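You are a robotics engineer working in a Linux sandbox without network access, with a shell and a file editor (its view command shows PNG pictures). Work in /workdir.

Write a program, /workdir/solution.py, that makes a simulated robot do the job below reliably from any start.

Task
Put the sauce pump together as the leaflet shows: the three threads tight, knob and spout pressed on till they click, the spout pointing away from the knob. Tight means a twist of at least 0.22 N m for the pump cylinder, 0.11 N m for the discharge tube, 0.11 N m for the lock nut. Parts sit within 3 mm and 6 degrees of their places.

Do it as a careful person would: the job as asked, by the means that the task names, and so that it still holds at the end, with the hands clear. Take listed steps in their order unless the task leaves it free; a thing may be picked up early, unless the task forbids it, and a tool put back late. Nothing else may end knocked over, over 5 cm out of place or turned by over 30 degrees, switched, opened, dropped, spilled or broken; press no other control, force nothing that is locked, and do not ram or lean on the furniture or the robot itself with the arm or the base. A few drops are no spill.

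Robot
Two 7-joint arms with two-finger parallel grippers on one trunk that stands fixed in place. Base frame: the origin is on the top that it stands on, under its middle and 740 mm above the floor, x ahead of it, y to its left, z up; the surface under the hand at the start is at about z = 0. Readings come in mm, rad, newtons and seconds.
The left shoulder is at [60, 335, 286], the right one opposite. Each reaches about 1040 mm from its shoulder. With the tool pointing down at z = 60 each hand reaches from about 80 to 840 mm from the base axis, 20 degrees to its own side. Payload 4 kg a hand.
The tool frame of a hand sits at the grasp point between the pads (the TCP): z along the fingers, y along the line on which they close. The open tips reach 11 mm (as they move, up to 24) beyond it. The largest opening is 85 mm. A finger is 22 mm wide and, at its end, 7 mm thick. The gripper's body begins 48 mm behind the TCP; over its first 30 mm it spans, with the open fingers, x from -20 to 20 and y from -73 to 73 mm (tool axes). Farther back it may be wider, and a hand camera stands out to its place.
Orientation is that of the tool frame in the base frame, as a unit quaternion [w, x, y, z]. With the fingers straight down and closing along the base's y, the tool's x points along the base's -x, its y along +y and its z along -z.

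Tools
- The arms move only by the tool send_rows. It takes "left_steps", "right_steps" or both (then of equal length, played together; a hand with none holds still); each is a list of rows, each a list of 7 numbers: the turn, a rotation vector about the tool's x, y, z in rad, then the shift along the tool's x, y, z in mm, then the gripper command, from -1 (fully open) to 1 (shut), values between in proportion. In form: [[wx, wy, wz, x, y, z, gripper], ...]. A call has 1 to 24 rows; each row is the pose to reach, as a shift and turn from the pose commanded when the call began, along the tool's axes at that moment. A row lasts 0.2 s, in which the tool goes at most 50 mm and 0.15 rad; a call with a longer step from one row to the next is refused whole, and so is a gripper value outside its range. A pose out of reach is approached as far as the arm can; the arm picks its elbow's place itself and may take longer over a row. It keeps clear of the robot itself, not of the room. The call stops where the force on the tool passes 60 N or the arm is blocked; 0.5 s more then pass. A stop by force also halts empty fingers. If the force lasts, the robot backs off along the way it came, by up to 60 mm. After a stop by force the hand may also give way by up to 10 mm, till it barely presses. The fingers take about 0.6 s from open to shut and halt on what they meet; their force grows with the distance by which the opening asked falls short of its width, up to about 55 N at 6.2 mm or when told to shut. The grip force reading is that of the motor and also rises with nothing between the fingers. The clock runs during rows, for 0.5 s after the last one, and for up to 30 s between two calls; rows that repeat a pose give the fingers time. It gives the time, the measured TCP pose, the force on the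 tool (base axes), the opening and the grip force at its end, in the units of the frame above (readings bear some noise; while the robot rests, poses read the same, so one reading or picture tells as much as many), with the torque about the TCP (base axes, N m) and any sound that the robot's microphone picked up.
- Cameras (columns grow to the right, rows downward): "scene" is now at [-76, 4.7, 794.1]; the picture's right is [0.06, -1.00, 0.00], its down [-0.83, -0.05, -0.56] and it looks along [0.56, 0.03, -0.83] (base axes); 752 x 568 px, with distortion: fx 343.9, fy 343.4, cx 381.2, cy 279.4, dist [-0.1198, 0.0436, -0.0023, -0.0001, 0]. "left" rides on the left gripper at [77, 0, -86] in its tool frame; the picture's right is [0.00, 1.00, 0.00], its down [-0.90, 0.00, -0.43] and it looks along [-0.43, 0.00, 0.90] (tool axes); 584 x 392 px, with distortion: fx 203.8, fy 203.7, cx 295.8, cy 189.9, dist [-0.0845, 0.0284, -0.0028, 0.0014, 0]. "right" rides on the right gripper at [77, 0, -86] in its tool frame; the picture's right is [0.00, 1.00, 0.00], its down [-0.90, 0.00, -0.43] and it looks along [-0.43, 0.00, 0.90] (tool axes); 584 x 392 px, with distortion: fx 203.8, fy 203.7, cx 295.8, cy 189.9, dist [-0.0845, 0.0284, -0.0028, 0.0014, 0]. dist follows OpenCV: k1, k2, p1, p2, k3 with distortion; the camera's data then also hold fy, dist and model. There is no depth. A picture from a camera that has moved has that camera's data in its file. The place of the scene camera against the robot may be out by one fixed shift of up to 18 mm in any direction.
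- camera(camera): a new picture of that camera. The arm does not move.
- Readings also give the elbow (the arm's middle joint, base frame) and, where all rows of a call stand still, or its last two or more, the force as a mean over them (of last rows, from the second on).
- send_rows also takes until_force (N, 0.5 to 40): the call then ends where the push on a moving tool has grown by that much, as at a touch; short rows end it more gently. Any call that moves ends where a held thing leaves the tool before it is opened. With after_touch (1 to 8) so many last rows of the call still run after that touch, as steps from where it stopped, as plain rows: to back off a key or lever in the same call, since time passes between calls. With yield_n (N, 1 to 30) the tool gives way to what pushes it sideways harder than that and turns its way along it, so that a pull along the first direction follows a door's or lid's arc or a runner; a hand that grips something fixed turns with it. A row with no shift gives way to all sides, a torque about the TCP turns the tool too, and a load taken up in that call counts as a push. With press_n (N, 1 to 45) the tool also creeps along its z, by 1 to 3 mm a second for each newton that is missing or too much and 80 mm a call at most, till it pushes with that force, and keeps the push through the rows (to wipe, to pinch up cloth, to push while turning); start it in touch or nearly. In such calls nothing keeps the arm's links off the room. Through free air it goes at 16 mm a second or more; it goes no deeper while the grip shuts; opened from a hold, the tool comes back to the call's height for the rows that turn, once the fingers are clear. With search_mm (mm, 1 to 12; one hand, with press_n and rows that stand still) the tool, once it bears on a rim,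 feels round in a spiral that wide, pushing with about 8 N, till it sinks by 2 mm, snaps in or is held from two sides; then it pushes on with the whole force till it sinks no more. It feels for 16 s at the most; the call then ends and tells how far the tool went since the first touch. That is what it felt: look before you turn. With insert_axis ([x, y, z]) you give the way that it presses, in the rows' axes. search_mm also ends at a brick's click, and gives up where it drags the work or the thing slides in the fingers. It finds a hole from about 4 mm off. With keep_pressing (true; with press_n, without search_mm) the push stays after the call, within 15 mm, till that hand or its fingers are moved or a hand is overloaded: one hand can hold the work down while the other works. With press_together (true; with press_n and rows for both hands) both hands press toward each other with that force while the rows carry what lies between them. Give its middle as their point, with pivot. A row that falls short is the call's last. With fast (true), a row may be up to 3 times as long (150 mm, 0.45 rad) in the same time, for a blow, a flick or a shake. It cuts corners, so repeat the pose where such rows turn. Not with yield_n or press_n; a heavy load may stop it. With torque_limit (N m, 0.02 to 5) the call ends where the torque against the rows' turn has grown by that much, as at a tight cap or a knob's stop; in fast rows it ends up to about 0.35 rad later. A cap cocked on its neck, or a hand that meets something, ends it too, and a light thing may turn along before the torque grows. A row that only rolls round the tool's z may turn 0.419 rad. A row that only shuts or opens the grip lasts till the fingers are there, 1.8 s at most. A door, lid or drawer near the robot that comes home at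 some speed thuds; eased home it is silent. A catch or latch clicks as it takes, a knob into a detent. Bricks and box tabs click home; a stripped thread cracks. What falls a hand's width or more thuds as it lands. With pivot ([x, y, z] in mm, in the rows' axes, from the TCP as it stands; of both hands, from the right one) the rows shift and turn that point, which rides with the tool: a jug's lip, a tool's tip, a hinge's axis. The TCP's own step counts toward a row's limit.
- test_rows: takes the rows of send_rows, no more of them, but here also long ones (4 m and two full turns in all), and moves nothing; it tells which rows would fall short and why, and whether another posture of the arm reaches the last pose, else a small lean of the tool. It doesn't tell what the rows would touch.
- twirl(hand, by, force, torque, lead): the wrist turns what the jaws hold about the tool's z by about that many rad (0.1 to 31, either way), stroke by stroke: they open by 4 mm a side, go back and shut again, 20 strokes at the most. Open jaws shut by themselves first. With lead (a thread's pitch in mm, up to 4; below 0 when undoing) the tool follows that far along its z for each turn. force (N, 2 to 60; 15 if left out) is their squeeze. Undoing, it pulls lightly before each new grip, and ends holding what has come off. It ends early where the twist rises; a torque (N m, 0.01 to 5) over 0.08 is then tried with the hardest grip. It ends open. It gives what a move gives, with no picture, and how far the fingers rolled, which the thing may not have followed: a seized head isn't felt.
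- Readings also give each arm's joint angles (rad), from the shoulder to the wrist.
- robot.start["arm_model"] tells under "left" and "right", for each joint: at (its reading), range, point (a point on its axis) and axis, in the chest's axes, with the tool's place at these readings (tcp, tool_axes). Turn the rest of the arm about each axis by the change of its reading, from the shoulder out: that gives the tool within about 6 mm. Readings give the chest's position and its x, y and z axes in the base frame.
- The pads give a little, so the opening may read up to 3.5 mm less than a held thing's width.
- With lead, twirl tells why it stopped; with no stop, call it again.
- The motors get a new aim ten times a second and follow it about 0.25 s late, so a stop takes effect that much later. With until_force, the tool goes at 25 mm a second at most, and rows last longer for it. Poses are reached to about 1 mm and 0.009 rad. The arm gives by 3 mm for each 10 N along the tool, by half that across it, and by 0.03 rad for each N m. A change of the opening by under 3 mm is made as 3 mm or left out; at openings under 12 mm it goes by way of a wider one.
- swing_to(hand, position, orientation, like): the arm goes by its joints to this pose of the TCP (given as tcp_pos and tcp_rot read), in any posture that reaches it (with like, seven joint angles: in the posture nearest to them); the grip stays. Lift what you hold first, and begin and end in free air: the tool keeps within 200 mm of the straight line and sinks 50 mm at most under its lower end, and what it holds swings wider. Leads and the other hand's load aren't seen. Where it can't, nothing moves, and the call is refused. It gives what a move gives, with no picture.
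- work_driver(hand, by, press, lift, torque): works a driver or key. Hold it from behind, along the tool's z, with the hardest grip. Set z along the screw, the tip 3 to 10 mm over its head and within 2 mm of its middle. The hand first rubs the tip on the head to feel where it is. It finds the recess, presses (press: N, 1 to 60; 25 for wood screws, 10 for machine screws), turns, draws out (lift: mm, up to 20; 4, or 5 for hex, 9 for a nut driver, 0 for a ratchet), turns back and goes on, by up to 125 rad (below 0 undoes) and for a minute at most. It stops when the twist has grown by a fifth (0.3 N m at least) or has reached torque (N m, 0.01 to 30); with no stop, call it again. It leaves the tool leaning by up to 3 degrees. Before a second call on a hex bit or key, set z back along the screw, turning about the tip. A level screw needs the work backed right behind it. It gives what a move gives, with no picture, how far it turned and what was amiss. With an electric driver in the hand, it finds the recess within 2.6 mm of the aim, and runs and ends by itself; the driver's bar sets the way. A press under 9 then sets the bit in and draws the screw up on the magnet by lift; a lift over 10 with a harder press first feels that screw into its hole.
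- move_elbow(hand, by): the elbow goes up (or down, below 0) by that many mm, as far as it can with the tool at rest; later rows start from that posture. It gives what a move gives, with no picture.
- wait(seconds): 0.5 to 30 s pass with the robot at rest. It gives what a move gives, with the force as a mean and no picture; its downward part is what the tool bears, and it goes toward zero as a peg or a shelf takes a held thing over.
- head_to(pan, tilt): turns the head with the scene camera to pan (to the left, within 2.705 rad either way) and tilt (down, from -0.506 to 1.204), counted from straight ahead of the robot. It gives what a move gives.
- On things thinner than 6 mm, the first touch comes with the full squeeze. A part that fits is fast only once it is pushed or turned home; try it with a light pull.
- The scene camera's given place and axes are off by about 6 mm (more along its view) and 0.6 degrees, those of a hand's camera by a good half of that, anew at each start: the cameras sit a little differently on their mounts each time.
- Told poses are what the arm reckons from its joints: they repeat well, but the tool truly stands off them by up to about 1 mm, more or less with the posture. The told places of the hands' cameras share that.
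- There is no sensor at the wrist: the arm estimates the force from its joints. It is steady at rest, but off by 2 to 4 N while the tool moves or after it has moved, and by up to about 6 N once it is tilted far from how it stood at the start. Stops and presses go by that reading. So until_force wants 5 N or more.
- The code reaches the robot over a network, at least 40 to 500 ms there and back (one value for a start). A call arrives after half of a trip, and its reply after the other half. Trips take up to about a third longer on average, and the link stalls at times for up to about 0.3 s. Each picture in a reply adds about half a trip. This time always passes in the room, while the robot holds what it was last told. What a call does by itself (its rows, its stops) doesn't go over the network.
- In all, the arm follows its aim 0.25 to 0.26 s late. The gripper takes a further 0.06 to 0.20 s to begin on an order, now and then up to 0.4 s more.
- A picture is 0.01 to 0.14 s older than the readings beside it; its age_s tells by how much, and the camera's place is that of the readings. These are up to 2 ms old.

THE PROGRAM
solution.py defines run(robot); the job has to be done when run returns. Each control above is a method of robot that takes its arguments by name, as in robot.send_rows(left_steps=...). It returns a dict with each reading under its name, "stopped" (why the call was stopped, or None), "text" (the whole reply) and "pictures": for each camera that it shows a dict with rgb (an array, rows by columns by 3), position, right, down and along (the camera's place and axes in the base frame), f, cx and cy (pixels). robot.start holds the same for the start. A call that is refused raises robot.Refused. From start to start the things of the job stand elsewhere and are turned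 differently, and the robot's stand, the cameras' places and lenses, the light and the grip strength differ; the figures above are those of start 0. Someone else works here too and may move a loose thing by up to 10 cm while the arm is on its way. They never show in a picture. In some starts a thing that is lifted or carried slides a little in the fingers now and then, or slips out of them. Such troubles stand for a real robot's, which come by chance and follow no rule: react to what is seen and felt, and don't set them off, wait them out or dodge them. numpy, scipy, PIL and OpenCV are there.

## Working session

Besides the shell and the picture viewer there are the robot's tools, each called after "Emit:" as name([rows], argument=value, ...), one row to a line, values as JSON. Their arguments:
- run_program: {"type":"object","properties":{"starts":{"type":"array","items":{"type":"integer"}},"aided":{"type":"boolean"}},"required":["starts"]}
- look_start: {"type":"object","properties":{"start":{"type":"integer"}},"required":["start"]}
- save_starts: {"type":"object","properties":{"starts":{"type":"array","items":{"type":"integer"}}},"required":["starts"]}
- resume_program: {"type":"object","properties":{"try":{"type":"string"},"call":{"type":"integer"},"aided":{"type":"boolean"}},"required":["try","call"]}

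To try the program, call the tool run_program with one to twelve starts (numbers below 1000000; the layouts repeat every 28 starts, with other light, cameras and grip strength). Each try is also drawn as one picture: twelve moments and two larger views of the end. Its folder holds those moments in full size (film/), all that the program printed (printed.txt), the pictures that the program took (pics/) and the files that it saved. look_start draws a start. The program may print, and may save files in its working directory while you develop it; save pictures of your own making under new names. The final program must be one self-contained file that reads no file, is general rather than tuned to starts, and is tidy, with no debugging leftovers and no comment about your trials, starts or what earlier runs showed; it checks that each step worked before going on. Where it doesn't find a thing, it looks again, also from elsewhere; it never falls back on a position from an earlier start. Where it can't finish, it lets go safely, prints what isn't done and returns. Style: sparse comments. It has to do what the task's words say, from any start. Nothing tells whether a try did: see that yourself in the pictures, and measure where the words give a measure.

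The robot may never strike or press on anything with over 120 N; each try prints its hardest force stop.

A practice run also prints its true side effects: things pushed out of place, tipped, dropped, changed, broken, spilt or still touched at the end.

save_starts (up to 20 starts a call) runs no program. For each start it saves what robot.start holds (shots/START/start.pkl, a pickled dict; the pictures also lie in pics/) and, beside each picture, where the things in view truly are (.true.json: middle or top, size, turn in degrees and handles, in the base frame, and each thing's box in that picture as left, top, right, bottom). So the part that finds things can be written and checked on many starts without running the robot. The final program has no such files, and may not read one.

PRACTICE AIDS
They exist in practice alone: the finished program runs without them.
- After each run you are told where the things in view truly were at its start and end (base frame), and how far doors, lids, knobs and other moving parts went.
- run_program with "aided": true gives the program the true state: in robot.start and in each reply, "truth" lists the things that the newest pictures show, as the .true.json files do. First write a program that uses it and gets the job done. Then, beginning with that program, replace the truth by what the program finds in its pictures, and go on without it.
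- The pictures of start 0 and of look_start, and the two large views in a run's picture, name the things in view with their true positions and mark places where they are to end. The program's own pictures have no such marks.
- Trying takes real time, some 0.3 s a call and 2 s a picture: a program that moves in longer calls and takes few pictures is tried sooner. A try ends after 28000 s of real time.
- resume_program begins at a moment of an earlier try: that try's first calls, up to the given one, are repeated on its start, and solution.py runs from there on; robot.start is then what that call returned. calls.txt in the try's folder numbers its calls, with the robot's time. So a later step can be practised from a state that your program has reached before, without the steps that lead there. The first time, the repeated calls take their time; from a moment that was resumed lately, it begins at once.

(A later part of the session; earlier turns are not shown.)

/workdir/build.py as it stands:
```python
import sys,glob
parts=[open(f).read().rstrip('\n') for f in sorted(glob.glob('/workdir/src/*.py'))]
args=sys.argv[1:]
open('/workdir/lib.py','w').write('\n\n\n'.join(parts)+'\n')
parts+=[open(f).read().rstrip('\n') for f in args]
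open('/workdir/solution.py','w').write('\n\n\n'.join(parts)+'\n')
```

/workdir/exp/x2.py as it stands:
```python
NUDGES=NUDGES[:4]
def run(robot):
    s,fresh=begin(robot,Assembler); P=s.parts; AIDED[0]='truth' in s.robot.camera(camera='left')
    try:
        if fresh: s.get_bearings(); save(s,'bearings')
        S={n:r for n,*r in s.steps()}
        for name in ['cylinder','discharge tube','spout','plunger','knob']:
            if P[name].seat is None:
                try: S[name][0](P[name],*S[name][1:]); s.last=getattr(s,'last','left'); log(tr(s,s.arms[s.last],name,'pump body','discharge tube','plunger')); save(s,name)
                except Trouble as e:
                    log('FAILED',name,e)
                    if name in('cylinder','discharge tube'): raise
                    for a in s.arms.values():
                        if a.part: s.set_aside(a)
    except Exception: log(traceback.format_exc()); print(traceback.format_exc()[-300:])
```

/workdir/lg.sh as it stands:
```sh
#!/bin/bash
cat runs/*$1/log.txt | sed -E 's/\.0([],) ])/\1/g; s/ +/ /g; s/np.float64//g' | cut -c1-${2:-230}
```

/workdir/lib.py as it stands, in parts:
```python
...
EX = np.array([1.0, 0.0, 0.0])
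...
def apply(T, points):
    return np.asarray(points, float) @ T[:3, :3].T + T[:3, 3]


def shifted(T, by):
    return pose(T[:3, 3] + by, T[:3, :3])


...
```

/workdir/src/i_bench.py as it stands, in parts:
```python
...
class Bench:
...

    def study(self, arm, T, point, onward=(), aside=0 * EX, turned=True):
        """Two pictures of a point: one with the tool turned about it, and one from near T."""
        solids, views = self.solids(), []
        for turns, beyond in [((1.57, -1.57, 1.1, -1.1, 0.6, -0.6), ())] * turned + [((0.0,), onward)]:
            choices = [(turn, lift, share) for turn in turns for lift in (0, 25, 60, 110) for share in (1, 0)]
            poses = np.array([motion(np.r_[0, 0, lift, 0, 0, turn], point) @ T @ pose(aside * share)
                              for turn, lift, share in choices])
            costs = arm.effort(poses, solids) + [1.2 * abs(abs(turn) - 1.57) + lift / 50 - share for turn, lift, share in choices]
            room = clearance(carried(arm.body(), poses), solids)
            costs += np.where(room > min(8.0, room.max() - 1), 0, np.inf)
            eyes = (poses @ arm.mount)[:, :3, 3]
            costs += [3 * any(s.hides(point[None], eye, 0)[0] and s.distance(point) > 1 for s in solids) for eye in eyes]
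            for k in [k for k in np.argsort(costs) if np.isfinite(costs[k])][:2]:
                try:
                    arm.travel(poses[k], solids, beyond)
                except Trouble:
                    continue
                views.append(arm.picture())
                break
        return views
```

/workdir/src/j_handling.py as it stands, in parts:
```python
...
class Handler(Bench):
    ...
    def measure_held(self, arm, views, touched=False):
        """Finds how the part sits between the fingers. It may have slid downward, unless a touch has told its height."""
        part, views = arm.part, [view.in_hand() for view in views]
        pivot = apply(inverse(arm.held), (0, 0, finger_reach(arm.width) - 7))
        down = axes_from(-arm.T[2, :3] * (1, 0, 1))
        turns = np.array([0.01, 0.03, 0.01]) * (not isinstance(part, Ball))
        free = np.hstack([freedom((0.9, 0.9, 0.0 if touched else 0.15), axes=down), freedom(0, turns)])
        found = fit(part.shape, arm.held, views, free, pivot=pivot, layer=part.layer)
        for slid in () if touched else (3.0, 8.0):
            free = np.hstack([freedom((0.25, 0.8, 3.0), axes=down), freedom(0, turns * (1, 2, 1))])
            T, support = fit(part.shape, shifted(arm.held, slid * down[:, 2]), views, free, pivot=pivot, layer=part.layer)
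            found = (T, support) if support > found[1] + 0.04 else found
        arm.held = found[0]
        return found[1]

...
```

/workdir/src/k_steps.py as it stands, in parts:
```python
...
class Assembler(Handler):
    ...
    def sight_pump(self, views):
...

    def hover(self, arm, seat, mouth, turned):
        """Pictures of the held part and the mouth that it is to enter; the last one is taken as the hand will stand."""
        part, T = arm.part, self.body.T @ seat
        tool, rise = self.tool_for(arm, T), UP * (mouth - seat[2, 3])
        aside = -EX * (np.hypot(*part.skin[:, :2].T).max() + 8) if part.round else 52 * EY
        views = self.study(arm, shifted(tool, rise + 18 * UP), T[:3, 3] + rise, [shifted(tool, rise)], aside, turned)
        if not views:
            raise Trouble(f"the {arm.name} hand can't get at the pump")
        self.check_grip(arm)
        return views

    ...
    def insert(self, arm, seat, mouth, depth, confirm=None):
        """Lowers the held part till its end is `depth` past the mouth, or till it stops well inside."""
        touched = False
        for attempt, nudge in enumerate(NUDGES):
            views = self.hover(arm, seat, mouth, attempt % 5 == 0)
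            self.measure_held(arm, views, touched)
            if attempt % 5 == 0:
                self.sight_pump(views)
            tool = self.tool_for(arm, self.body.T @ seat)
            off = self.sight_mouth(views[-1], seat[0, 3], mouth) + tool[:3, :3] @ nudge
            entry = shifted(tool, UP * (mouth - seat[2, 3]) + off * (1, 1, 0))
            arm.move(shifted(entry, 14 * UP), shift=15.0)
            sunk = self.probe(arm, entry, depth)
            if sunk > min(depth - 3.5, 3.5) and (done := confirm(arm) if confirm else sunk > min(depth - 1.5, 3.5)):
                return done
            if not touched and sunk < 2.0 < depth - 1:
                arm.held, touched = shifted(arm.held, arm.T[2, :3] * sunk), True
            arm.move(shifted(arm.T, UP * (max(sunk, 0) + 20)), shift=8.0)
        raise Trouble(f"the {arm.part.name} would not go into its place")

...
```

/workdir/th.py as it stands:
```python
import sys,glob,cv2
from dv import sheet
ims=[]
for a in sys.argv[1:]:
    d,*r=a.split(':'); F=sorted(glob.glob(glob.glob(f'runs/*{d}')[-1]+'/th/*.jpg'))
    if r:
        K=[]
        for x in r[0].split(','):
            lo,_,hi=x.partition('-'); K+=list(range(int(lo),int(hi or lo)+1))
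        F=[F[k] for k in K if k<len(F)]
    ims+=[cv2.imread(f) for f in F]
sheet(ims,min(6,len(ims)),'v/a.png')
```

```bash
cd /workdir && python3 th.py 045_start2:18-27 && ./lg.sh 045_start2 210 | grep "pump 0" ; cat src/f_vision.py; cat off.py
```

```text
[346s c174] pump 0.2s 0.52 [ 0.8 -0.2 0. ] -0.5 [6, 7]
[520s c283] pump 0.2s 0.36 [-1.1 -2.4 -0. ] 0.6 [9, 10]
[573s c314] pump 0.3s 0.57 [-1.7 -2.3 0. ] 0.4 [19, 20]
COLOURS = ("red", "blue", "white", "black", "steel", "brass", "wire")


def ramp(x, low, high):
    return np.clip((x - low) / (high - low), 0, 1)


class View:
    """A picture with its camera; a hand's picture also knows where that hand stood."""

    def __init__(self, picture, arm=None):
        self.rgb, self.arm = np.ascontiguousarray(picture["rgb"], np.uint8), arm
        self.told = told_place(picture)
        self.focal = np.array([picture["f"], picture.get("fy", picture["f"])])
        self.centre = np.array([picture["cx"], picture["cy"]])
        self.dist = np.array(picture.get("dist", np.zeros(5)), float)
        self.error = np.eye(4)
        self.blinds = []
        if arm:
            self.tool, self.hand = self.told @ inverse(arm.mount), hand_solids(arm.width)
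            self.blinds = [s.moved(self.tool) for s in self.hand + (arm.part.solids(arm.held) if arm.part else [])]

    @property
    def place(self):
        return self.error @ self.told @ (self.arm.correction if self.arm else np.eye(4))

    @property
    def eye(self):
        return self.place[:3, 3]

    def in_hand(self):
        """The same view in the frame of its tool."""
        view = copy.copy(self)
        view.told, view.error, view.blinds = self.arm.mount, np.eye(4), self.hand
        return view

    def project(self, points):
        T = self.place
        p = (points - T[:3, 3]) @ T[:3, :3]
        depth = np.maximum(p[..., 2], 1e-3)
        x, y = np.clip(p[..., 0] / depth, -4, 4), np.clip(p[..., 1] / depth, -4, 4)
        k1, k2, p1, p2, k3 = self.dist
        r = x * x + y * y
        s = 1 + r * (k1 + r * (k2 + r * k3))
        return np.stack([x * s + 2 * p1 * x * y + p2 * (r + 2 * x * x),
                         y * s + p1 * (r + 2 * y * y) + 2 * p2 * x * y], -1) * self.focal + self.centre

    def sees(self, points, solids=(), border=4):
        uv, eye = self.project(points), self.eye
        seen = (uv > border).all(axis=1) & (uv < np.array(self.rgb.shape[1::-1]) - 1 - border).all(axis=1)
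        if seen.any():
            middle = points[seen].mean(axis=0)
            spread = np.linalg.norm(points[seen] - middle, axis=1).max() + 2
            for grow, group in ((0.8, self.blinds), (-0.3, solids)):
                for solid in group:
                    share = np.clip((solid.T[:3, 3] - middle) @ (eye - middle) / norm(eye - middle) ** 2, 0, 1)
                    if norm(middle + share * (eye - middle) - solid.T[:3, 3]) < spread + norm(solid.half):
                        seen &= ~solid.hides(points, eye, grow)
        return seen

    @cached_property
    def tones(self):
        """Logarithmic colours, with the colour differences stressed."""
        rgb = cv2.GaussianBlur(self.rgb.astype(np.float32), (0, 0), 0.5)
        level = np.percentile(self.rgb[::4, ::4, 1], 70)
        mix = np.array([[0.33, 0.34, 0.33], [0.7, -0.7, 0], [0.3, 0.3, -0.6]], np.float32)
        return np.log(rgb + np.float32(0.5 * level + 5)) @ mix.T

    @cached_property
    def grain(self):
        """How finely patterned the picture is round each pixel."""
        grey = self.tones[..., 0]
        fine = np.abs(grey - cv2.medianBlur(grey, 5))
        return (cv2.GaussianBlur(np.minimum(fine, 0.08), (0, 0), 2.0) * 10)[..., None]

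    @cached_property
    def colours(self):
        """How well each pixel suits each of the COLOURS, 0 to 255."""
        r, g, b = np.moveaxis(self.rgb.astype(np.float32) + 6, 2, 0)
        small = cv2.resize(self.rgb, None, fx=0.25, fy=0.25, interpolation=cv2.INTER_AREA)
        around = cv2.resize(cv2.medianBlur(small, 25), r.shape[::-1]).astype(np.float32) + 6
        level = np.maximum(around.max(axis=2), 0.8 * np.percentile(small.max(axis=2), 70))
        top = np.maximum(np.maximum(r, g), b)
        pale = ramp(np.minimum(np.minimum(r, g), b) / top, 0.45, 0.65)
        return np.dstack([np.uint8(255 * suits) for suits in (
            ramp(r / g, 1.7, 2.2) * ramp(b / g, 0.5, 0.75),
            ramp(b / r, 1.35, 1.8),
            pale * ramp(b / around[..., 2], 1.02, 1.25) * ramp(top / level, 0.7, 0.95),
            ramp(top / level, 0.85, 0.55) * ramp(b / top, 0.35, 0.6) * ramp(r / top, 0.45, 0.6),
            pale,
            np.maximum(ramp(b / r, 0.72, 0.55) * ramp(g / r, 0.45, 0.6), 0.8 * ramp(top, 225, 250)),
            ramp(self.grain[..., 0], 0.1, 0.3) * ramp(cv2.blur(b, (5, 5)) / cv2.blur(top, (5, 5)), 0.3, 0.5))])


def sample(image, uv):
    flat = uv.reshape(-1, uv.shape[-2], 2).astype(np.float32)
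    values = cv2.remap(image, flat, None, cv2.INTER_LINEAR, borderMode=cv2.BORDER_REPLICATE)
    return values.reshape(uv.shape[:-1] + image.shape[2:])


class Evidence:
    """The picture edges near a shape's outline in one view."""

    def __init__(self, shape, T, view, reach, solids=(), layer="tones"):
        points, tangents, weights = shape.edges(apply(inverse(T), view.eye))
        points, tangents = apply(T, points), tangents @ T[:3, :3].T
        seen = view.sees(points, solids) if len(points) else np.zeros(0, bool)
        self.points, tangents, self.weights = points[seen], tangents[seen], weights[seen]
        self.share = seen.mean() if len(points) else 0.0
        if not seen.any():
            return
        uv = self.uv = view.project(self.points)
        slopes = (view.project(self.points[:, None] + 0.1 * np.eye(3)) - uv[:, None]) / 0.1
        along = unit((tangents[:, :, None] * slopes).sum(1))
        across = along[:, ::-1] * (1, -1)
        self.pull = (slopes * across[:, None]).sum(2)
        reach = min(24.0, 2.0 + reach * np.median(np.linalg.norm(self.pull, axis=1)))
        ticks = np.arange(-int(reach * 2) - 2, int(reach * 2) + 3) / 2
        grid = uv[:, None, None] + np.array([-1.2, 0, 1.2])[:, None, None] * along[:, None, None]
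        tones = sample(getattr(view, layer), grid + ticks[:, None] * across[:, None, None]).mean(axis=1)
        steep = np.linalg.norm(tones[:, 2:] - tones[:, :-2], axis=2)
        left, mid, right = steep[:, :-2], steep[:, 1:-1], steep[:, 2:]
        peaks = np.where((mid > left) & (mid >= right), mid, 0)
        offsets = ticks[2:-2] + 0.25 * (left - right) / np.minimum(left - 2 * mid + right, -1e-6)
        best = np.argsort(-peaks, axis=1)[:, :6]
        peaks, self.offsets = np.take_along_axis(peaks, best, 1), np.take_along_axis(offsets, best, 1)
        self.strengths = peaks**2 / (peaks**2 + 0.035**2) * (0.7 + 0.3 * peaks / (peaks + 0.15))

    def rates(self, pivot):
        """Pixels that each point moves per mm and per rad of a motion about the pivot."""
        return np.hstack([self.pull, np.cross(self.points - pivot, self.pull)])


def motion(step, pivot):
    R = rot(step[3:])
    return pose(pivot + step[:3] - R @ pivot, R)


def agreement(found, moves, width):
    offsets, strengths, _ = found
    return strengths * np.exp(-0.5 * ((offsets - moves[..., None]) / width) ** 2)


def pooled(evidence):
    return [np.concatenate([getattr(e, key) for e in evidence]) for key in ("offsets", "strengths", "weights")]


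def snap(found, J, x, pulled, widths):
    """Robust least squares: the x, in units of its prior spread, that lays the outline on the edges."""
    offsets, _, weights = found
    for width in widths:
        match = agreement(found, J @ x, width)
        total = match.sum(axis=1)
        target = (match * offsets).sum(axis=1) / (total + 1e-9)
        w = 0.3 * weights * match.max(axis=1) / (total + 0.25) / max(width, 0.6) ** 2
        information = J.T @ (J * w[:, None]) + np.eye(len(x))
        x = np.linalg.solve(information, J.T @ (w * target) - pulled)
    return x


def scan(found, J, pulled, tries):
    """A random search for the best x, narrowing round the best ones so far."""
    offsets, strengths, weights = found
    keep = np.random.default_rng(0).permutation(len(J))[:260]
    ticks = np.arange(-26, 26.1, 0.5, dtype=np.float32)
    table = agreement((offsets[keep, None], strengths[keep, None], None), ticks, 1.0).max(axis=2)
    table = (table * weights[keep, None] / weights[keep].sum()).astype(np.float32)
    rng, best = np.random.default_rng(1), np.zeros((1, J.shape[1]))
    for spread in (0.8, 0.35, 0.15):
        x = np.vstack([best, best[rng.integers(len(best), size=tries)] + spread * rng.normal(size=(tries, J.shape[1]))])
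        index = np.clip((x @ J[keep].T) * 2 + 52.5, 0, 104).astype(int)
        value = table[np.arange(len(keep)), index].sum(axis=1) - 0.006 * ((x + pulled) ** 2).sum(axis=1)
        best = x[np.argsort(-value)[:8]]
    return best[0]


def freedom(shift, turn=0.0, axes=None):
    """Columns of the motions that a fit may make, each as large as its expected error."""
    axes = np.eye(3) if axes is None else axes
    columns = np.zeros((6, 6))
    columns[:3, :3], columns[3:, 3:] = axes * shift, axes * turn
    return columns[:, np.abs(columns).sum(axis=0) > 0]


def fit(shape, T, views, free, solids=(), pivot=None, layer="tones", tries=500):
    """Moves a shape from T till its outline lies on the edges in the views. Gives the pose and its support, 0 to 1."""
    points = np.vstack([shape.creases[:, :3], shape.limbs[:, :3]])
    pivot = apply(T, (points.min(axis=0) + points.max(axis=0)) / 2 if pivot is None else pivot)
    size = np.linalg.norm(apply(T, points) - pivot, axis=1).max()
    reach = 1.6 * np.abs(free[:3]).max() + size * np.abs(free[3:]).max()
    total, placed, support = np.zeros(free.shape[1]), T, 0.0
    for stage, widths in enumerate(((1.2, 0.9, 0.7), (1.0, 0.8, 0.6, 0.6), (0.6, 0.5, 0.5))):
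        evidence = [Evidence(shape, placed, v, (reach, min(reach, 2.0), 0.5)[stage], solids, layer) for v in views]
        evidence = [e for e in evidence if len(e.points) > 7]
        if not evidence:
            return T, 0.0
        found = pooled(evidence)
        J = np.vstack([e.rates(pivot + (free @ total)[:3]) for e in evidence]) @ free
        x = scan(found, J, total, tries) if stage == 0 and tries else np.zeros(len(total))
        x = snap(found, J, x, total, widths)
        total += x
        placed = motion(free @ total, pivot) @ T
        support = agreement(found, J @ x, 0.7).max(axis=1) @ found[2] / (found[2].sum() + 5)
    return placed, float(support)


def adjust(shape, T, views, doubt, solids=()):
    """Finds the board's pose and the errors of the cameras' mounts. doubt: how far the views may disagree."""
    arms = list({v.arm.name: v.arm for v in views}.values())
    board, mount, wobble = freedom((12, 12, 0.4), (0, 0, 0.02)), freedom(3.0, 0.007), freedom(0.35, 0.0012)
    starts = [a.correction for a in arms]
    total = np.zeros(4 + 6 * len(arms) + 6 * len(views))
    origin, placed = T[:3, 3], T
    for stage, (reach, widths) in enumerate(((0.3, (12, 6, 3, 2, 1.5)), (1.5, (1, 0.8, 0.6)), (0.5, (0.6, 0.5, 0.5)))):
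        evidence, rows = [], []
        for k, view in enumerate(views):
            alone = placed if stage else fit(shape, T, [view], freedom((doubt, doubt, doubt / 3), doubt / 1000), solids)[0]
            e = Evidence(shape, alone, view, reach, solids)
            if len(e.points) > 7:
                e.offsets += (e.pull * (e.points - apply(placed @ inverse(alone), e.points))).sum(axis=1, keepdims=True)
                J, a, b = np.zeros((len(e.points), len(total))), 4 + 6 * arms.index(view.arm), 4 + 6 * (len(arms) + k)
                own = -e.rates(view.eye)
                J[:, :4], J[:, b:b + 6] = e.rates(origin) @ board, own @ wobble
                J[:, a:a + 6] = own @ np.kron(np.eye(2), view.place[:3, :3]) @ mount
                evidence.append(e)
                rows.append(J)
        found, J = pooled(evidence), np.vstack(rows)
        x = snap(found, J, np.zeros(len(total)), total, widths)
        total += x
        placed = motion(board @ total[:4], origin) @ T
        steps = total[4:].reshape(-1, 6)
        for arm, start, step in zip(arms, starts, steps):
            arm.correction = start @ motion(mount @ step, np.zeros(3))
        for view, step in zip(views, steps[len(arms):]):
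            view.error = motion(wobble @ step, view.told[:3, 3])
    return placed, float(agreement(found, J @ x, 0.7).max(axis=1) @ found[2] / found[2].sum())
"""offline access to checkpoints and saved views"""
import lib,sys,pickle,glob
from dv import *
sys.modules['solmod']=lib
np.set_printoptions(suppress=True,precision=2,linewidth=200)
def ck(run,c,cls=None):
    d,_,_=pickle.load(open(glob.glob(f'runs/*{run}/ck_{c}.pkl')[-1],'rb')); cls=cls or getattr(lib,'Assembler',Handler)
    s=cls.__new__(cls); s.__dict__.update(d)
    for a in s.arms.values(): a.rig=s
    for p in kit(): s.parts[p.name].__dict__.update({k:v for k,v in p.__dict__.items() if k not in('T','seat')})
    return s
def vw(s,run,c):
    d=pickle.load(open(glob.glob(f'runs/*{run}/vw/{c}.pkl')[-1],'rb')); v=View.__new__(View); v.__dict__.update(d); v.rgb=cv2.imdecode(d['png'],1); v.arm=s.arms[d['hand']]; return v
```

View /workdir/v/a.png

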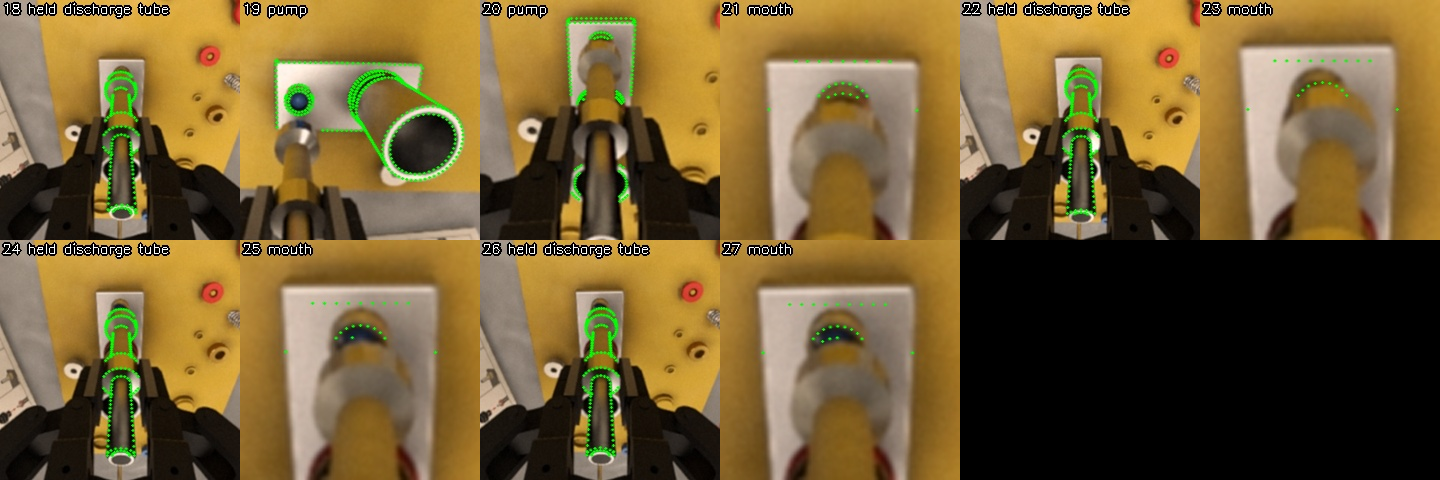

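```bash
cd /workdir && python3 - <<'E'
p='src/k_steps.py'; s=open(p).read()
s=s.replace("def hover(self, arm, seat, mouth, turned):","def hover(self, arm, seat, mouth):").replace("[shifted(tool, rise)], aside, turned)","[shifted(tool, rise)], aside)")
s=s.replace('''        for attempt, nudge in enumerate(NUDGES):
            views = self.hover(arm, seat, mouth, attempt % 5 == 0)
            self.measure_held(arm, views, touched)
            if attempt % 5 == 0:
                self.sight_pump(views)
''','''        for nudge in NUDGES:
            views = self.hover(arm, seat, mouth)
            self.measure_held(arm, views, touched)
            self.sight_pump(views)
''')
open(p,'w').write(s)
p='src/j_handling.py'; s=open(p).read()
s=s.replace('''            found = (T, support) if support > found[1] + 0.04 else found
''','''            if support > found[1] + 0.04 and (apply(T, part.middle) - apply(arm.held, part.middle)) @ down[:, 2] > 1.5:
                found = (T, support)
''')
open(p,'w').write(s)
p='src/i_bench.py'; s=open(p).read()
s=s.replace("onward=(), aside=0 * EX, turned=True):","onward=(), aside=0 * EX):").replace("in [((1.57, -1.57, 1.1, -1.1, 0.6, -0.6), ())] * turned + [((0.0,), onward)]:","in (((1.57, -1.57, 1.1, -1.1, 0.6, -0.6), ()), ((0.0,), onward)):")
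open(p,'w').write(s)
E
python3 build.py exp/dev.py exp/x2.py && python3 -c "import solution"
```

```text
(no output)
```

Emit:
run_program(starts=[2,3,7,11], aided=true)

```text
start 2: the program ran to its end; ended at 659 s after 360 calls; force stops 0; side effects: none; picture: runs/046_start2/film.png
truly, at the start (base frame, mm): large valve ball middle [736.0, -27.0, 20.0], turned 143.0 degrees; small valve ball middle [543.0, 24.0, 19.0], turned -35.0 degrees; cylinder seal middle [686.0, -63.0, 23.0], turned 135.0 degrees; plunger middle [698.0, -222.0, 96.0], turned -24.0 degrees; bridge plate middle [470.0, 195.0, 24.0], turned 135.0 degrees; guide bush middle [511.0, -128.0, 20.0], turned 60.0 degrees; gauging collar middle [787.0, -143.0, 22.0], turned 135.0 degrees; gauging collar middle [741.0, -189.0, 22.0], turned 135.0 degrees; return spring middle [602.0, 77.0, 37.0], turned 137.0 degrees; spring washer middle [552.0, 71.0, 24.0], turned 135.0 degrees; pump cylinder middle [626.0, -135.0, 33.0], turned -157.0 degrees; discharge tube middle [379.0, -93.0, 13.0], turned 24.0 degrees; lock nut middle [634.0, 33.0, 18.0], turned 141.0 degrees; pump knob middle [394.0, 139.0, 28.0], turned 116.0 degrees; pump spout middle [548.0, 150.0, 21.0], turned 46.0 degrees; sauce pump leaflet middle [310.0, -211.0, 133.0], turned 141.0 degrees
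truly, at the end (base frame, mm): small valve ball middle [544.0, 25.0, 19.0], turned -35.0 degrees; cylinder seal middle [687.0, -63.0, 23.0], turned 135.0 degrees; plunger middle [699.0, -222.0, 96.0], turned -24.0 degrees; bridge plate middle [471.0, 195.0, 24.0], turned 135.0 degrees; guide bush middle [512.0, -127.0, 20.0], turned 60.0 degrees; gauging collar middle [788.0, -143.0, 22.0], turned 135.0 degrees; gauging collar middle [742.0, -189.0, 22.0], turned 135.0 degrees; return spring middle [603.0, 77.0, 37.0], turned 137.0 degrees; spring washer middle [552.0, 71.0, 24.0], turned 135.0 degrees; pump cylinder middle [504.0, -64.0, 73.0], turned -108.0 degrees; discharge tube middle [477.0, -8.0, 94.0], turned 55.0 degrees; lock nut middle [634.0, 33.0, 18.0], turned 141.0 degrees; pump knob middle [394.0, 140.0, 28.0], turned 116.0 degrees; pump spout middle [549.0, 150.0, 21.0], turned 46.0 degrees; pump body middle [494.0, -42.0, 25.0], turned 116.0 degrees; pump drying board middle [552.0, -13.0, 13.0], turned 135.0 degrees
^^^^^^^^^^^^^^^^^^^^^^^^^^^^^^^^^^^^^^^^^^^^^^^^^^^^^^^^^^^
  File "solution.py", line 2037, in send
    r=_send(arm,goals,**o)
  File "solution.py", line 342, in send
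    raise Dropped(f"the {self.part.name} slipped from the fingers")
<run_path>.Dropped: the discharge tube slipped from the fingers

start 3: the program ran to its end; ended at 1122 s after 646 calls; force stops 0; side effects: none; picture: runs/046_start3/film.png
truly, at the start (base frame, mm): large valve ball middle [354.0, 148.0, 20.0], turned -157.0 degrees; small valve ball middle [474.0, -95.0, 19.0], turned -147.0 degrees; cylinder seal middle [651.0, -28.0, 23.0], turned 135.0 degrees; plunger middle [768.0, -51.0, 96.0], turned -170.0 degrees; bridge plate middle [435.0, 230.0, 24.0], turned 135.0 degrees; guide bush middle [603.0, 50.0, 20.0], turned 78.0 degrees; gauging collar middle [752.0, -108.0, 22.0], turned 135.0 degrees; gauging collar middle [706.0, -154.0, 22.0], turned 135.0 degrees; return spring middle [534.0, 138.0, 37.0], turned 49.0 degrees; spring washer middle [516.0, 106.0, 24.0], turned 135.0 degrees; pump cylinder middle [585.0, -82.0, 33.0], turned 157.0 degrees; discharge tube middle [514.0, -193.0, 18.0], turned -165.0 degrees; lock nut middle [466.0, 118.0, 18.0], turned 46.0 degrees; pump knob middle [379.0, -18.0, 28.0], turned -53.0 degrees; pump spout middle [537.0, 73.0, 23.0], turned 43.0 degrees; sauce pump leaflet middle [305.0, -219.0, 133.0], turned 129.0 degrees
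truly, at the end (base frame, mm): large valve ball middle [354.0, 148.0, 20.0], turned -157.0 degrees; small valve ball middle [474.0, -95.0, 19.0], turned -147.0 degrees; cylinder seal middle [651.0, -28.0, 23.0], turned 135.0 degrees; plunger middle [505.0, -30.0, 134.0], turned -123.0 degrees; bridge plate middle [436.0, 230.0, 24.0], turned 135.0 degrees; guide bush middle [604.0, 50.0, 20.0], turned 79.0 degrees; gauging collar middle [752.0, -108.0, 22.0], turned 135.0 degrees; gauging collar middle [706.0, -154.0, 22.0], turned 135.0 degrees; return spring middle [535.0, 138.0, 37.0], turned 49.0 degrees; spring washer middle [517.0, 106.0, 24.0], turned 135.0 degrees; pump cylinder middle [505.0, -29.0, 73.0], turned -151.0 degrees; discharge tube middle [459.0, 13.0, 94.0], turned 105.0 degrees; lock nut middle [467.0, 118.0, 18.0], turned 46.0 degrees; pump knob middle [541.0, -143.0, 28.0], turned -51.0 degrees; pump spout middle [538.0, 72.0, 23.0], turned 43.0 degrees; pump body middle [487.0, -13.0, 25.0], turned 137.0 degrees

start 7: the program ran to its end; ended at 1015 s after 660 calls; force stops 0; side effects: none; picture: runs/046_start7/film.png
truly, at the start (base frame, mm): large valve ball middle [615.0, -42.0, 20.0], turned -124.0 degrees; small valve ball middle [372.0, 359.0, 7.0], turned -159.0 degrees; cylinder seal middle [635.0, 7.0, 23.0], turned 135.0 degrees; plunger middle [663.0, -187.0, 96.0], turned -100.0 degrees; bridge plate middle [419.0, 265.0, 24.0], turned 135.0 degrees; guide bush middle [577.0, -134.0, 20.0], turned 150.0 degrees; gauging collar middle [736.0, -73.0, 22.0], turned 135.0 degrees; gauging collar middle [690.0, -119.0, 22.0], turned 135.0 degrees; return spring middle [639.0, 103.0, 37.0],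 turned -170.0 degrees; spring washer middle [501.0, 142.0, 24.0], turned 135.0 degrees; pump cylinder middle [563.0, 200.0, 31.0], turned 5.0 degrees; discharge tube middle [339.0, 145.0, 25.0], turned 107.0 degrees; lock nut middle [379.0, 34.0, 18.0], turned -35.0 degrees; pump knob middle [318.0, 55.0, 28.0], turned -55.0 degrees; pump spout middle [448.0, -102.0, 16.0], turned 121.0 degrees; pump body middle [469.0, 25.0, 25.0], turned 135.0 degrees
truly, at the end (base frame, mm): large valve ball middle [616.0, -42.0, 20.0], turned -124.0 degrees; small valve ball middle [372.0, 359.0, 7.0], turned -159.0 degrees; cylinder seal middle [636.0, 7.0, 23.0], turned 135.0 degrees; plunger middle [488.0, 10.0, 134.0], turned -78.0 degrees; bridge plate middle [420.0, 265.0, 24.0], turned 135.0 degrees; guide bush middle [578.0, -134.0, 20.0], turned 150.0 degrees; gauging collar middle [737.0, -73.0, 22.0], turned 135.0 degrees; gauging collar middle [691.0, -118.0, 22.0], turned 135.0 degrees; return spring middle [640.0, 104.0, 37.0], turned -170.0 degrees; spring washer middle [501.0, 142.0, 24.0], turned 135.0 degrees; pump cylinder middle [488.0, 10.0, 73.0], turned 8.0 degrees; discharge tube middle [443.0, 53.0, 94.0], turned 33.0 degrees; lock nut middle [380.0, 34.0, 18.0], turned -35.0 degrees; pump knob middle [488.0, 10.0, 224.0], turned -99.0 degrees; pump spout middle [505.0, -82.0, 21.0], turned 135.0 degrees; pump body middle [470.0, 27.0, 25.0], turned 136.0 degrees

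start 11: the program ran to its end; ended at 389 s after 184 calls; force stops 0; side effects: none; picture: runs/046_start11/film.png
truly, at the start (base frame, mm): small valve ball middle [460.0, -89.0, 19.0], turned 151.0 degrees; cylinder seal middle [671.0, -28.0, 23.0], turned 135.0 degrees; plunger middle [707.0, -200.0, 96.0], turned -23.0 degrees; bridge plate middle [455.0, 230.0, 24.0], turned 135.0 degrees; guide bush middle [562.0, -182.0, 20.0], turned 95.0 degrees; gauging collar middle [772.0, -108.0, 22.0], turned 135.0 degrees; gauging collar middle [726.0, -154.0, 22.0], turned 135.0 degrees; return spring middle [603.0, -131.0, 37.0], turned -29.0 degrees; spring washer middle [536.0, 106.0, 24.0], turned 135.0 degrees; pump cylinder middle [505.0, -118.0, 32.0], turned 112.0 degrees; discharge tube middle [414.0, 49.0, 25.0], turned -14.0 degrees; lock nut middle [350.0, 20.0, 18.0], turned -80.0 degrees; pump knob middle [645.0, 96.0, 28.0], turned 64.0 degrees; pump spout middle [238.0, 106.0, 15.0], turned 123.0 degrees; sauce pump leaflet middle [304.0, -224.0, 133.0], turned 126.0 degrees; pump body middle [504.0, -10.0, 25.0], turned 135.0 degrees
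truly, at the end (base frame, mm): small valve ball middle [460.0, -89.0, 19.0], turned 151.0 degrees; cylinder seal middle [671.0, -28.0, 23.0], turned 135.0 degrees; plunger middle [707.0, -200.0, 96.0], turned -23.0 degrees; bridge plate middle [454.0, 229.0, 24.0], turned 135.0 degrees; guide bush middle [563.0, -182.0, 20.0], turned 95.0 degrees; gauging collar middle [772.0, -108.0, 22.0], turned 135.0 degrees; gauging collar middle [726.0, -154.0, 22.0], turned 135.0 degrees; return spring middle [603.0, -131.0, 37.0], turned -29.0 degrees; spring washer middle [536.0, 106.0, 24.0], turned 135.0 degrees; pump cylinder middle [524.0, -29.0, 73.0], turned 105.0 degrees; discharge tube middle [405.0, 184.0, 30.0], turned -23.0 degrees; lock nut middle [350.0, 20.0, 18.0], turned -80.0 degrees; pump knob middle [645.0, 96.0, 28.0], turned 64.0 degrees; pump spout middle [238.0, 106.0, 15.0], turned 123.0 degrees; pump body middle [508.0, -11.0, 25.0], turned 132.0 degrees; pump drying board middle [536.0, 21.0, 13.0], turned 135.0 degrees
~~^^^^^^^^^^^^^^^^^^^^^^^^^^^^^^^^^^^^^^^^^^^^^^^^^^^^^^^^^
  File "solution.py", line 2037, in send
    r=_send(arm,goals,**o)
  File "solution.py", line 342, in send
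    raise Dropped(f"the {self.part.name} slipped from the fingers")
<run_path>.Dropped: the discharge tube slipped from the fingers
```

```bash
cd /workdir; for s in 2 3; do echo == $s; ./lg.sh 046_start$s 230 | grep -v "pump 0\.[0-9]s" | sed -n '/plan spout/,$p' | head -70; done
```

```text
== 2
== 3
```

```bash
cd /workdir && echo == 7; ./lg.sh 046_start7 210 | grep -v "pump 0\.[0-9]s" | sed -n '/checkpoint discharge/,$p' | head -120
```

```text
== 7
[740s c465] === checkpoint discharge tube
[740s c465] plan spout 0.1s left final w 21.6 pitch 50 tool tilt 27 -> 50 from [-74.7 105.5 16.9] t 76.9
[750s c470] examine spout 0.1s True [-74.9 105.8 16.6] t 78.3 like 0.86 th [26, 27]
[758s c476] taken spout width 22.1/21.6 now 22.1 grip 38.8
[777s c482] held spout 0.36 d [ 0.5 -0.73 0.71] [ 0. -0.8 -0.2] end [-6.81 6.29 24.86] th 28
[777s c482] mouth off (tool) [0. 0. 0.] [31]
[786s c490] down: end [ 37.1 0.2 161.1] F [-1.9 -2.9 1.5] STOP [('mp spout', [72.2, 1.2, 187.2], 137, 1, [161, 213])]
[792s c495] held spout 0.37 d [-0.08 -0.15 0.02] [-0.1 -0.2 -0.2] end [-6.9 6.22 24.78] th 32
[792s c495] mouth off (tool) [-0.05 -0.16 -0.06] [35]
[802s c503] down: end [ 37.8 0.9 161. ] F [ 0.1 -3.2 2.1] STOP [('mp spout', [73.6, 1.2, 187.2], 137, 1, [161, 212])]
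[807s c508] held spout 0.37 d [-0.1 -0.01 -0.03] [-0.1 -0.3 -0.1] end [-7.04 6.27 24.6 ] th 36
[807s c508] mouth off (tool) [ 0.08 -0.23 0.1 ] [39]
[816s c515] down: end [ 37.3 -0.1 161.1] F [-0.3 -2.4 1.7] STOP [('mp spout', [72.2, -0.2, 187.2], 137, 1, [161, 212])]
[822s c520] held spout 0.36 d [ 0.1 -0.48 0.22] [-0.1 0.7 -0.2] end [-6.68 5.87 24.99] th 40
[822s c520] mouth off (tool) [0. 0. 0.] [43]
[830s c527] down: end [ 37.7 0.6 161.1] F [-0.5 -0.1 1.5] STOP [('mp spout', [72.2, 1.2, 187.2], 137, 1, [161, 213])]
[832s c528] ! insert the spout would not go into its place
[832s c528] FAILED spout the spout would not go into its place
[836s c530] held spout 0.32 d [-0.15 0.48 0.14] [-0.2 0.4 0.3] end [-6.9 6.3 25.13] th 44
[842s c534] plan plunger 0.1s right final w 7.8 pitch 0 tool tilt 0 -> 0 from [-287.2 13.3 96.7] t 0.1
[858s c541] examine plunger 0.2s True [-287.7 12.9 96.3] t 0 like 1.40 th [45, 46]
[866s c545] taken plunger width 7.9/7.8 now 7.9 grip 50.1
[874s c549] held plunger 0.58 d [-0.31 -0.23 -0. ] [ 0.2 -0.3 0. ] end [ -0.24 -0.38 163.87] th 47
[874s c549] mouth off (tool) [ 0.2 -0.16 0. ] [50]
[883s c557] down: end [-23.4 -0.5 110.4] F [1. 0.4 0.1] [('plunger', [-23.3, -2.3, 195.2], -76, 0, [110, 279])]
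[888s c559] down: end [-23.7 0.5 49.5] F [ 1.3 -0.8 3.7] [('plunger', [-23.3, -2.3, 134.2], -76, 0, [50, 219])]
[898s c565] inspect plunger like 1.31 dz -2.5 tint 0.00 t 0.6 [53, 54]
[898s c566] [('plunger', [-23.3, -2.3, 134.2], -76, 0, [50, 218]), ('rge tube', [38.9, -0.9, 94.2], 33, 0, [26, 161]), ('ump body', [0.7, -2.3, 25.2], 136, 0, [12, 38])]
[898s c566] === checkpoint plunger
[898s c566] plan knob 0.2s right final w 37.6 pitch 0 tool tilt 0 -> 0 from [128.4 86.1 27.8] t 0.3
[909s c571] GONE [array([-108., 54., 27.])] ['spout']
[909s c571] search 0.7s 2 views; missing []
[909s c571] examine knob 0.9s False [127.3 85.7 27.6] t 0 like 0.84 th [55, 56]
[909s c571] plan knob 0.2s right final w 37.6 pitch 0 tool tilt 0 -> 0 from [127.3 85.7 27.6] t 0.0
[919s c576] examine knob 0.3s True [127.3 85.8 27.6] t 0 like 0.92 th [57, 58]
[928s c582] taken knob width 37.2/37.6 now 37.2 grip 30.0
[934s c586] held knob 0.46 d [-0.55 -0.14 -0.06] [-0.1 0.3 0. ] end [-0.11 -0.25 38.61] th 59
[934s c586] mouth off (tool) [0.84 0.63 0. ] [62]
[943s c594] down: end [-24.7 0.6 212.8] F [1.7 0.3 0.5] [('ump knob', [-24.7, -2.3, 228.2], -99, 1, [212, 244])]
[945s c596] down: end [-24.8 0.3 211.7] F [ 1.2 0.2 -1. ] [('ump knob', [-24.7, -2.3, 227.2], -99, 1, [211, 243])]
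[946s c598] push z 249.3 F [ 1.1 0.9 -1.2] w 37.2 [('ump knob', [-24.7, -2.3, 226.2], -99, 1, [210, 242]), ('mp spout', [-101.1, 50.1, 21.2], 135, 102, [5, 38])]
[948s c600] push z 248.5 F [0.5 0.3 3.9] w 37.2 [('ump knob', [-24.7, -2.3, 225.2], -99, 1, [210, 241]), ('mp spout', [-101.1, 50.1, 21.2], 135, 102, [5, 38])]
[949s c601] push z 248.4 F [ 0.7 -0.7 6. ] w 37.2 
[950s c603] push z 248.4 F [-0.4 -0.9 9.7] w 37.2 [('ump knob', [-24.7, -2.3, 225.2], -99, 1, [209, 241]), ('mp spout', [-101.1, 50.1, 21.2], 135, 102, [5, 38])]
[952s c604] push z 248.4 F [-0.4 -0.1 10. ] w 37.2 
[953s c605] push z 248.3 F [-0.1 0.1 12.6] w 37.2 
[954s c607] push z 248.3 F [-0.8 0.1 15.6] w 37.2 [('ump knob', [-24.7, -2.3, 225.2], -99, 1, [209, 241]), ('mp spout', [-101.1, 50.1, 21.2], 135, 102, [5, 38])]
[955s c608] push z 248.2 F [-1. -0.7 18.6] w 37.2 
[957s c610] push z 248.1 F [-0.5 -1.1 21.8] w 37.2 [('ump knob', [-24.7, -3.7, 225.2], -99, 1, [209, 241]), ('mp spout', [-101.1, 50.1, 21.2], 135, 102, [5, 38])]
[957s c611] > send_rows {} heard: snap
[958s c612] push z 246.9 F [-0.9 -1.4 23.3] w 37.2 [('ump knob', [-24.7, -3.7, 224.2], -99, 1, [208, 240]), ('mp spout', [-101.1, 50.1, 21.2], 135, 102, [5, 38])]
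[969s c619] inspect knob like 0.93 dz 1.8 tint 0.98 t 0.3 [65, 66]
[982s c629] push z 263.7 F [ 0.1 -0.1 3.7] w 0 [('ump knob', [-23.3, -2.3, 224.2], -99, 0, [209, 240]), ('mp spout', [-101.1, 50.1, 21.2], 135, 102, [5, 38])]
[983s c630] push z 263.7 F [ 0.1 -0.5 6.9] w 0 
[984s c631] push z 263.7 F [ 1. -0.1 8.6] w 0 
[985s c632] push z 263.7 F [ 2.1 -0.3 12.7] w 0 
[986s c633] push z 263.6 F [-0.1 -0.4 14.7] w 0 
[988s c634] push z 263.6 F [-0.4 -1. 18.1] w 0 
[989s c636] push z 263.8 F [-0.5 -1.1 21.6] w 0 [('ump knob', [-24, -3, 224.2], -99, 0, [208, 240]), ('mp spout', [-101.1, 50.1, 21.2], 135, 102, [5, 38])]
[990s c637] push z 263.8 F [-0.4 -1.2 24.2] w 0 
[991s c639] push z 263.8 F [-1. -1.2 27.1] w 0 [('ump knob', [-23.3, -3.7, 224.2], -99, 0, [208, 240]), ('mp spout', [-101.1, 50.1, 21.2], 135, 102, [5, 38])]
[992s c641] push z 263.7 F [-1.4 -1.4 29.5] w 0 [('ump knob', [-23.3, -3.7, 224.2], -99, 0, [208, 240]), ('mp spout', [-101.1, 50.1, 21.2], 135, 102, [5, 38])]
[994s c642] push z 263.7 F [-1.1 -1.3 32.5] w 0 
[995s c643] push z 263.7 F [-1.3 -3.2 34.1] w 0 
[996s c645] push z 263.7 F [-1.3 -3. 37.5] w 0 [('ump knob', [-24, -4.4, 224.2], -99, 1, [208, 240]), ('mp spout', [-101.1, 50.1, 21.2], 135, 102, [5, 38])]
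[998s c646] push z 263.6 F [-1.3 -1.5 40.7] w 0 
[999s c647] push z 263.7 F [-1.1 -1.4 44.4] w 0 
[1000s c649] push z 263.7 F [-1.2 -1.8 47. ] w 0 [('ump knob', [-24, -5.8, 224.2], -99, 1, [208, 240]), ('mp spout', [-101.1, 50.1, 21.2], 135, 102, [5, 38])]
[1001s c651] push z 263.7 F [-2. -1.9 49. ] w 0 [('ump knob', [-24.7, -6.5, 224.2], -99, 1, [208, 240]), ('mp spout', [-101.1, 50.1, 21.2], 135, 102, [5, 38])]
[1003s c652] push z 263.7 F [-2.7 -1.7 52.3] w 0 
[1014s c659] inspect knob like 0.96 dz 2.3 tint 0.98 t 0.4 [69, 70]
[1014s c660] [('plunger', [-24, -3, 134.2], -78, 0, [50, 218]), ('rge tube', [38.2, -1.6, 94.2], 33, 0, [26, 161]), ('ump knob', [-24, -3, 224.2], -99, 0, [209, 240]), ('ump body', [0.7, -2.3, 25.2], 136, 0, [1
[1014s c660] === checkpoint knob
```

```bash
cd /workdir && echo == 2; ./lg.sh 046_start2 260 | grep -v "pump 0\.[0-9]s" | sed -n '/checkpoint cylinder/,$p' | head -40;  echo == 11; ./lg.sh 046_start11 230 | grep -v "pump 0\.[0-9]s" | sed -n '/checkpoint cylinder/,$p' | head -12
```

```text
== 2
[385s c184] === checkpoint cylinder
[385s c184] plan discharge tube 1.0s right to [-144. 42. 12.] t0 w 23.4 pitch 75 tool tilt 17 -> 75 from [ 66.2 132.9 12.8] t 92.4
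[395s c189] examine discharge tube 0.2s True [ 66.2 133.5 12.6] t 94 like 0.88 th [13, 14]
[403s c194] taken discharge tube width 23.5/23.4 now 23.5 grip 34.4
[408s c196] held discharge tube 0.38 d [-0.34 -0.03 -1.24] [0.1 1.2 0.3] end [-80.63 -0.13 38.04] th 15
[414s c200] plan discharge tube 0.2s right final w 23.4 pitch 0 tool tilt 0 -> 0 from [-144. 42. 79.5] t 0.0
[425s c206] examine discharge tube 0.3s True [-144. 40.7 79.5] t 0 like 0.85 th [16, 17]
[435s c212] taken discharge tube width 23.5/23.4 now 23.5 grip 34.0
[443s c216] held discharge tube 0.45 d [-1.03 0.06 -0.09] [ 0.3 0. -0. ] end [-1.07 -0.19 98.75] th 18
[443s c216] mouth off (tool) [ 0.4 0.08 -0. ] [21]
[452s c224] down: end [38.9 0.1 32.1] F [ 0.5 0.2 -0.8] [('rge tube', [37.8, -3.3, 99.9], 74, 0, [32, 167])]
[454s c226] down: end [39. 0.1 32.1] F [-0.3 -0.2 3.4] [('rge tube', [37.8, -3.3, 99.9], 74, 0, [32, 167])]
[458s c227] press rows 9 z 130 yaw 20 F [-4.1 -1.7 14.2] M [-0.23 0.12 -0.09] w 23.5 
[463s c231] fast True [12.5 5.5 0.1 8.38]
[472s c232] press rows 13 z 128.6 yaw -157 F [-4.7 -1.1 12.7] M [-0.12 0.03 0. ] w 23.5 
[491s c242] press rows 13 z 128.9 yaw -151 F [-0.3 -4.1 13.3] M [-0.07 0.51 0.02] w 24 
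[507s c251] press rows 13 z 127.1 yaw -145 F [-0.4 -4.6 12.3] M [ 0.07 0.51 -0.1 ] w 24 
[522s c258] press rows 13 z 127.2 yaw -140 F [ 1.2 -5. 12.4] M [ 0.16 0.24 -0.13] w 24 
[538s c266] press rows 13 z 126.7 yaw -134 F [ 1.8 -2.4 14.3] M [-0.12 0.11 -0.02] w 24 
[553s c274] press rows 13 z 126.1 yaw -33 F [ 1.7 -0.6 1. ] M [ 0.28 0.23 -0.26] w 24 STOP
[564s c281] press rows 19 z 126.6 yaw 142 F [-0.8 0.4 0.5] M [ 0.1 0.11 -0.21] w 24 STOP
[577s c291] press rows 24 z 125.4 yaw 166 F [ 0.9 0.3 -0.9] M [ 0.15 0.11 -0.18] w 23.5 STOP
[590s c301] press rows 22 z 121.2 yaw 109 F [-0.2 1.2 -0.3] M [ 0.03 -0.16 -0.23] w 23.5 STOP
[603s c310] press rows 18 z 121.7 yaw 125 F [-0.5 1.3 0.7] M [ 0.2 -0.14 -0.14] w 23.5 STOP
[613s c319] press rows 14 z 125.4 yaw -167 F [-0.7 -1.2 0.2] M [ 0.19 0.09 -0.23] w 24 STOP
[625s c329] press rows 13 z 126 yaw -173 F [-0.2 -0.5 -0.3] M [ 0.09 0.09 -0.19] w 24 STOP
[635s c338] press rows 13 z 126 yaw 179 F [ 1.4 -1.5 0.6] M [-0.05 0.21 0.04] w 23.5 STOP
[642s c345] press rows 12 z 125.5 yaw 172 F [-1.9 -0.5 0.2] M [ 0.2 -0.01 -0.08] w 23.5 STOP
[650s c352] press rows 12 z 125.2 yaw 164 F [ 1.2 -1.1 1.7] M [-0.22 0.2 -0.02] w 23.5 STOP
[658s c360] > send_rows {'torque_limit': 0.35, 'press_n': 14, 'keep_pressing': True} stopped in row 4 (right hand): the held thing left the tool; 
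[659s c360] ! screw the discharge tube slipped from the fingers
[659s c360] Traceback (most recent call last):
 File "solution.py", line 2090, in run
 try: S[name][0](P[name],*S[name][1:]); s.last=getattr(s,'last','left'); log(tr(s,s.arms[s.last],name,'pump body','discharge tube','plunger')); save(s,name)
 ~~~~~~~~~~^^^^^^^^^^^^^^^^^^^^^^
 File "solution.py", line 1861, in screw_on
 self.screw(arm, pitch, turns, needed, turned / TURN)
 ~~~~~~~~~~^^^^^^^^^^^^^^^^^^^^^^^^^^^^^^^^^^^^^^^^^^
 File "solution.py", line 1970, in g
 try: r=f(s,*a,**k)
== 11
[366s c173] === checkpoint cylinder
[366s c173] plan discharge tube 0.9s left to [192. -30. 12.] t0 w 23.4 pitch 60 tool tilt 33 -> 60 from [108. 22.3 25. ] t 92.7
[376s c178] examine discharge tube 0.2s True [106.3 22.4 25.1] t 92.7 like 0.93 th [15, 16]
[385s c183] taken discharge tube width 23.7/23.4 now 23.7 grip 40.2
[385s c184] > send_rows {} stopped in row 15 (left hand): the held thing left the tool; 
[389s c184] Traceback (most recent call last):
 File "solution.py", line 2090, in run
 try: S[name][0](P[name],*S[name][1:]); s.last=getattr(s,'last','left'); log(tr(s,s.arms[s.last],name,'pump body','discharge tube','plunger')); save(s,name)
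 ~~~~~~~~~~^^^^^^^^^^^^^^^^^^^^^^
 File "solution.py", line 1859, in screw_on
 arm, seat = self.pick(part, u, start)
 ~~~~~~~~~^^^^^^^^^^^^^^^^
```

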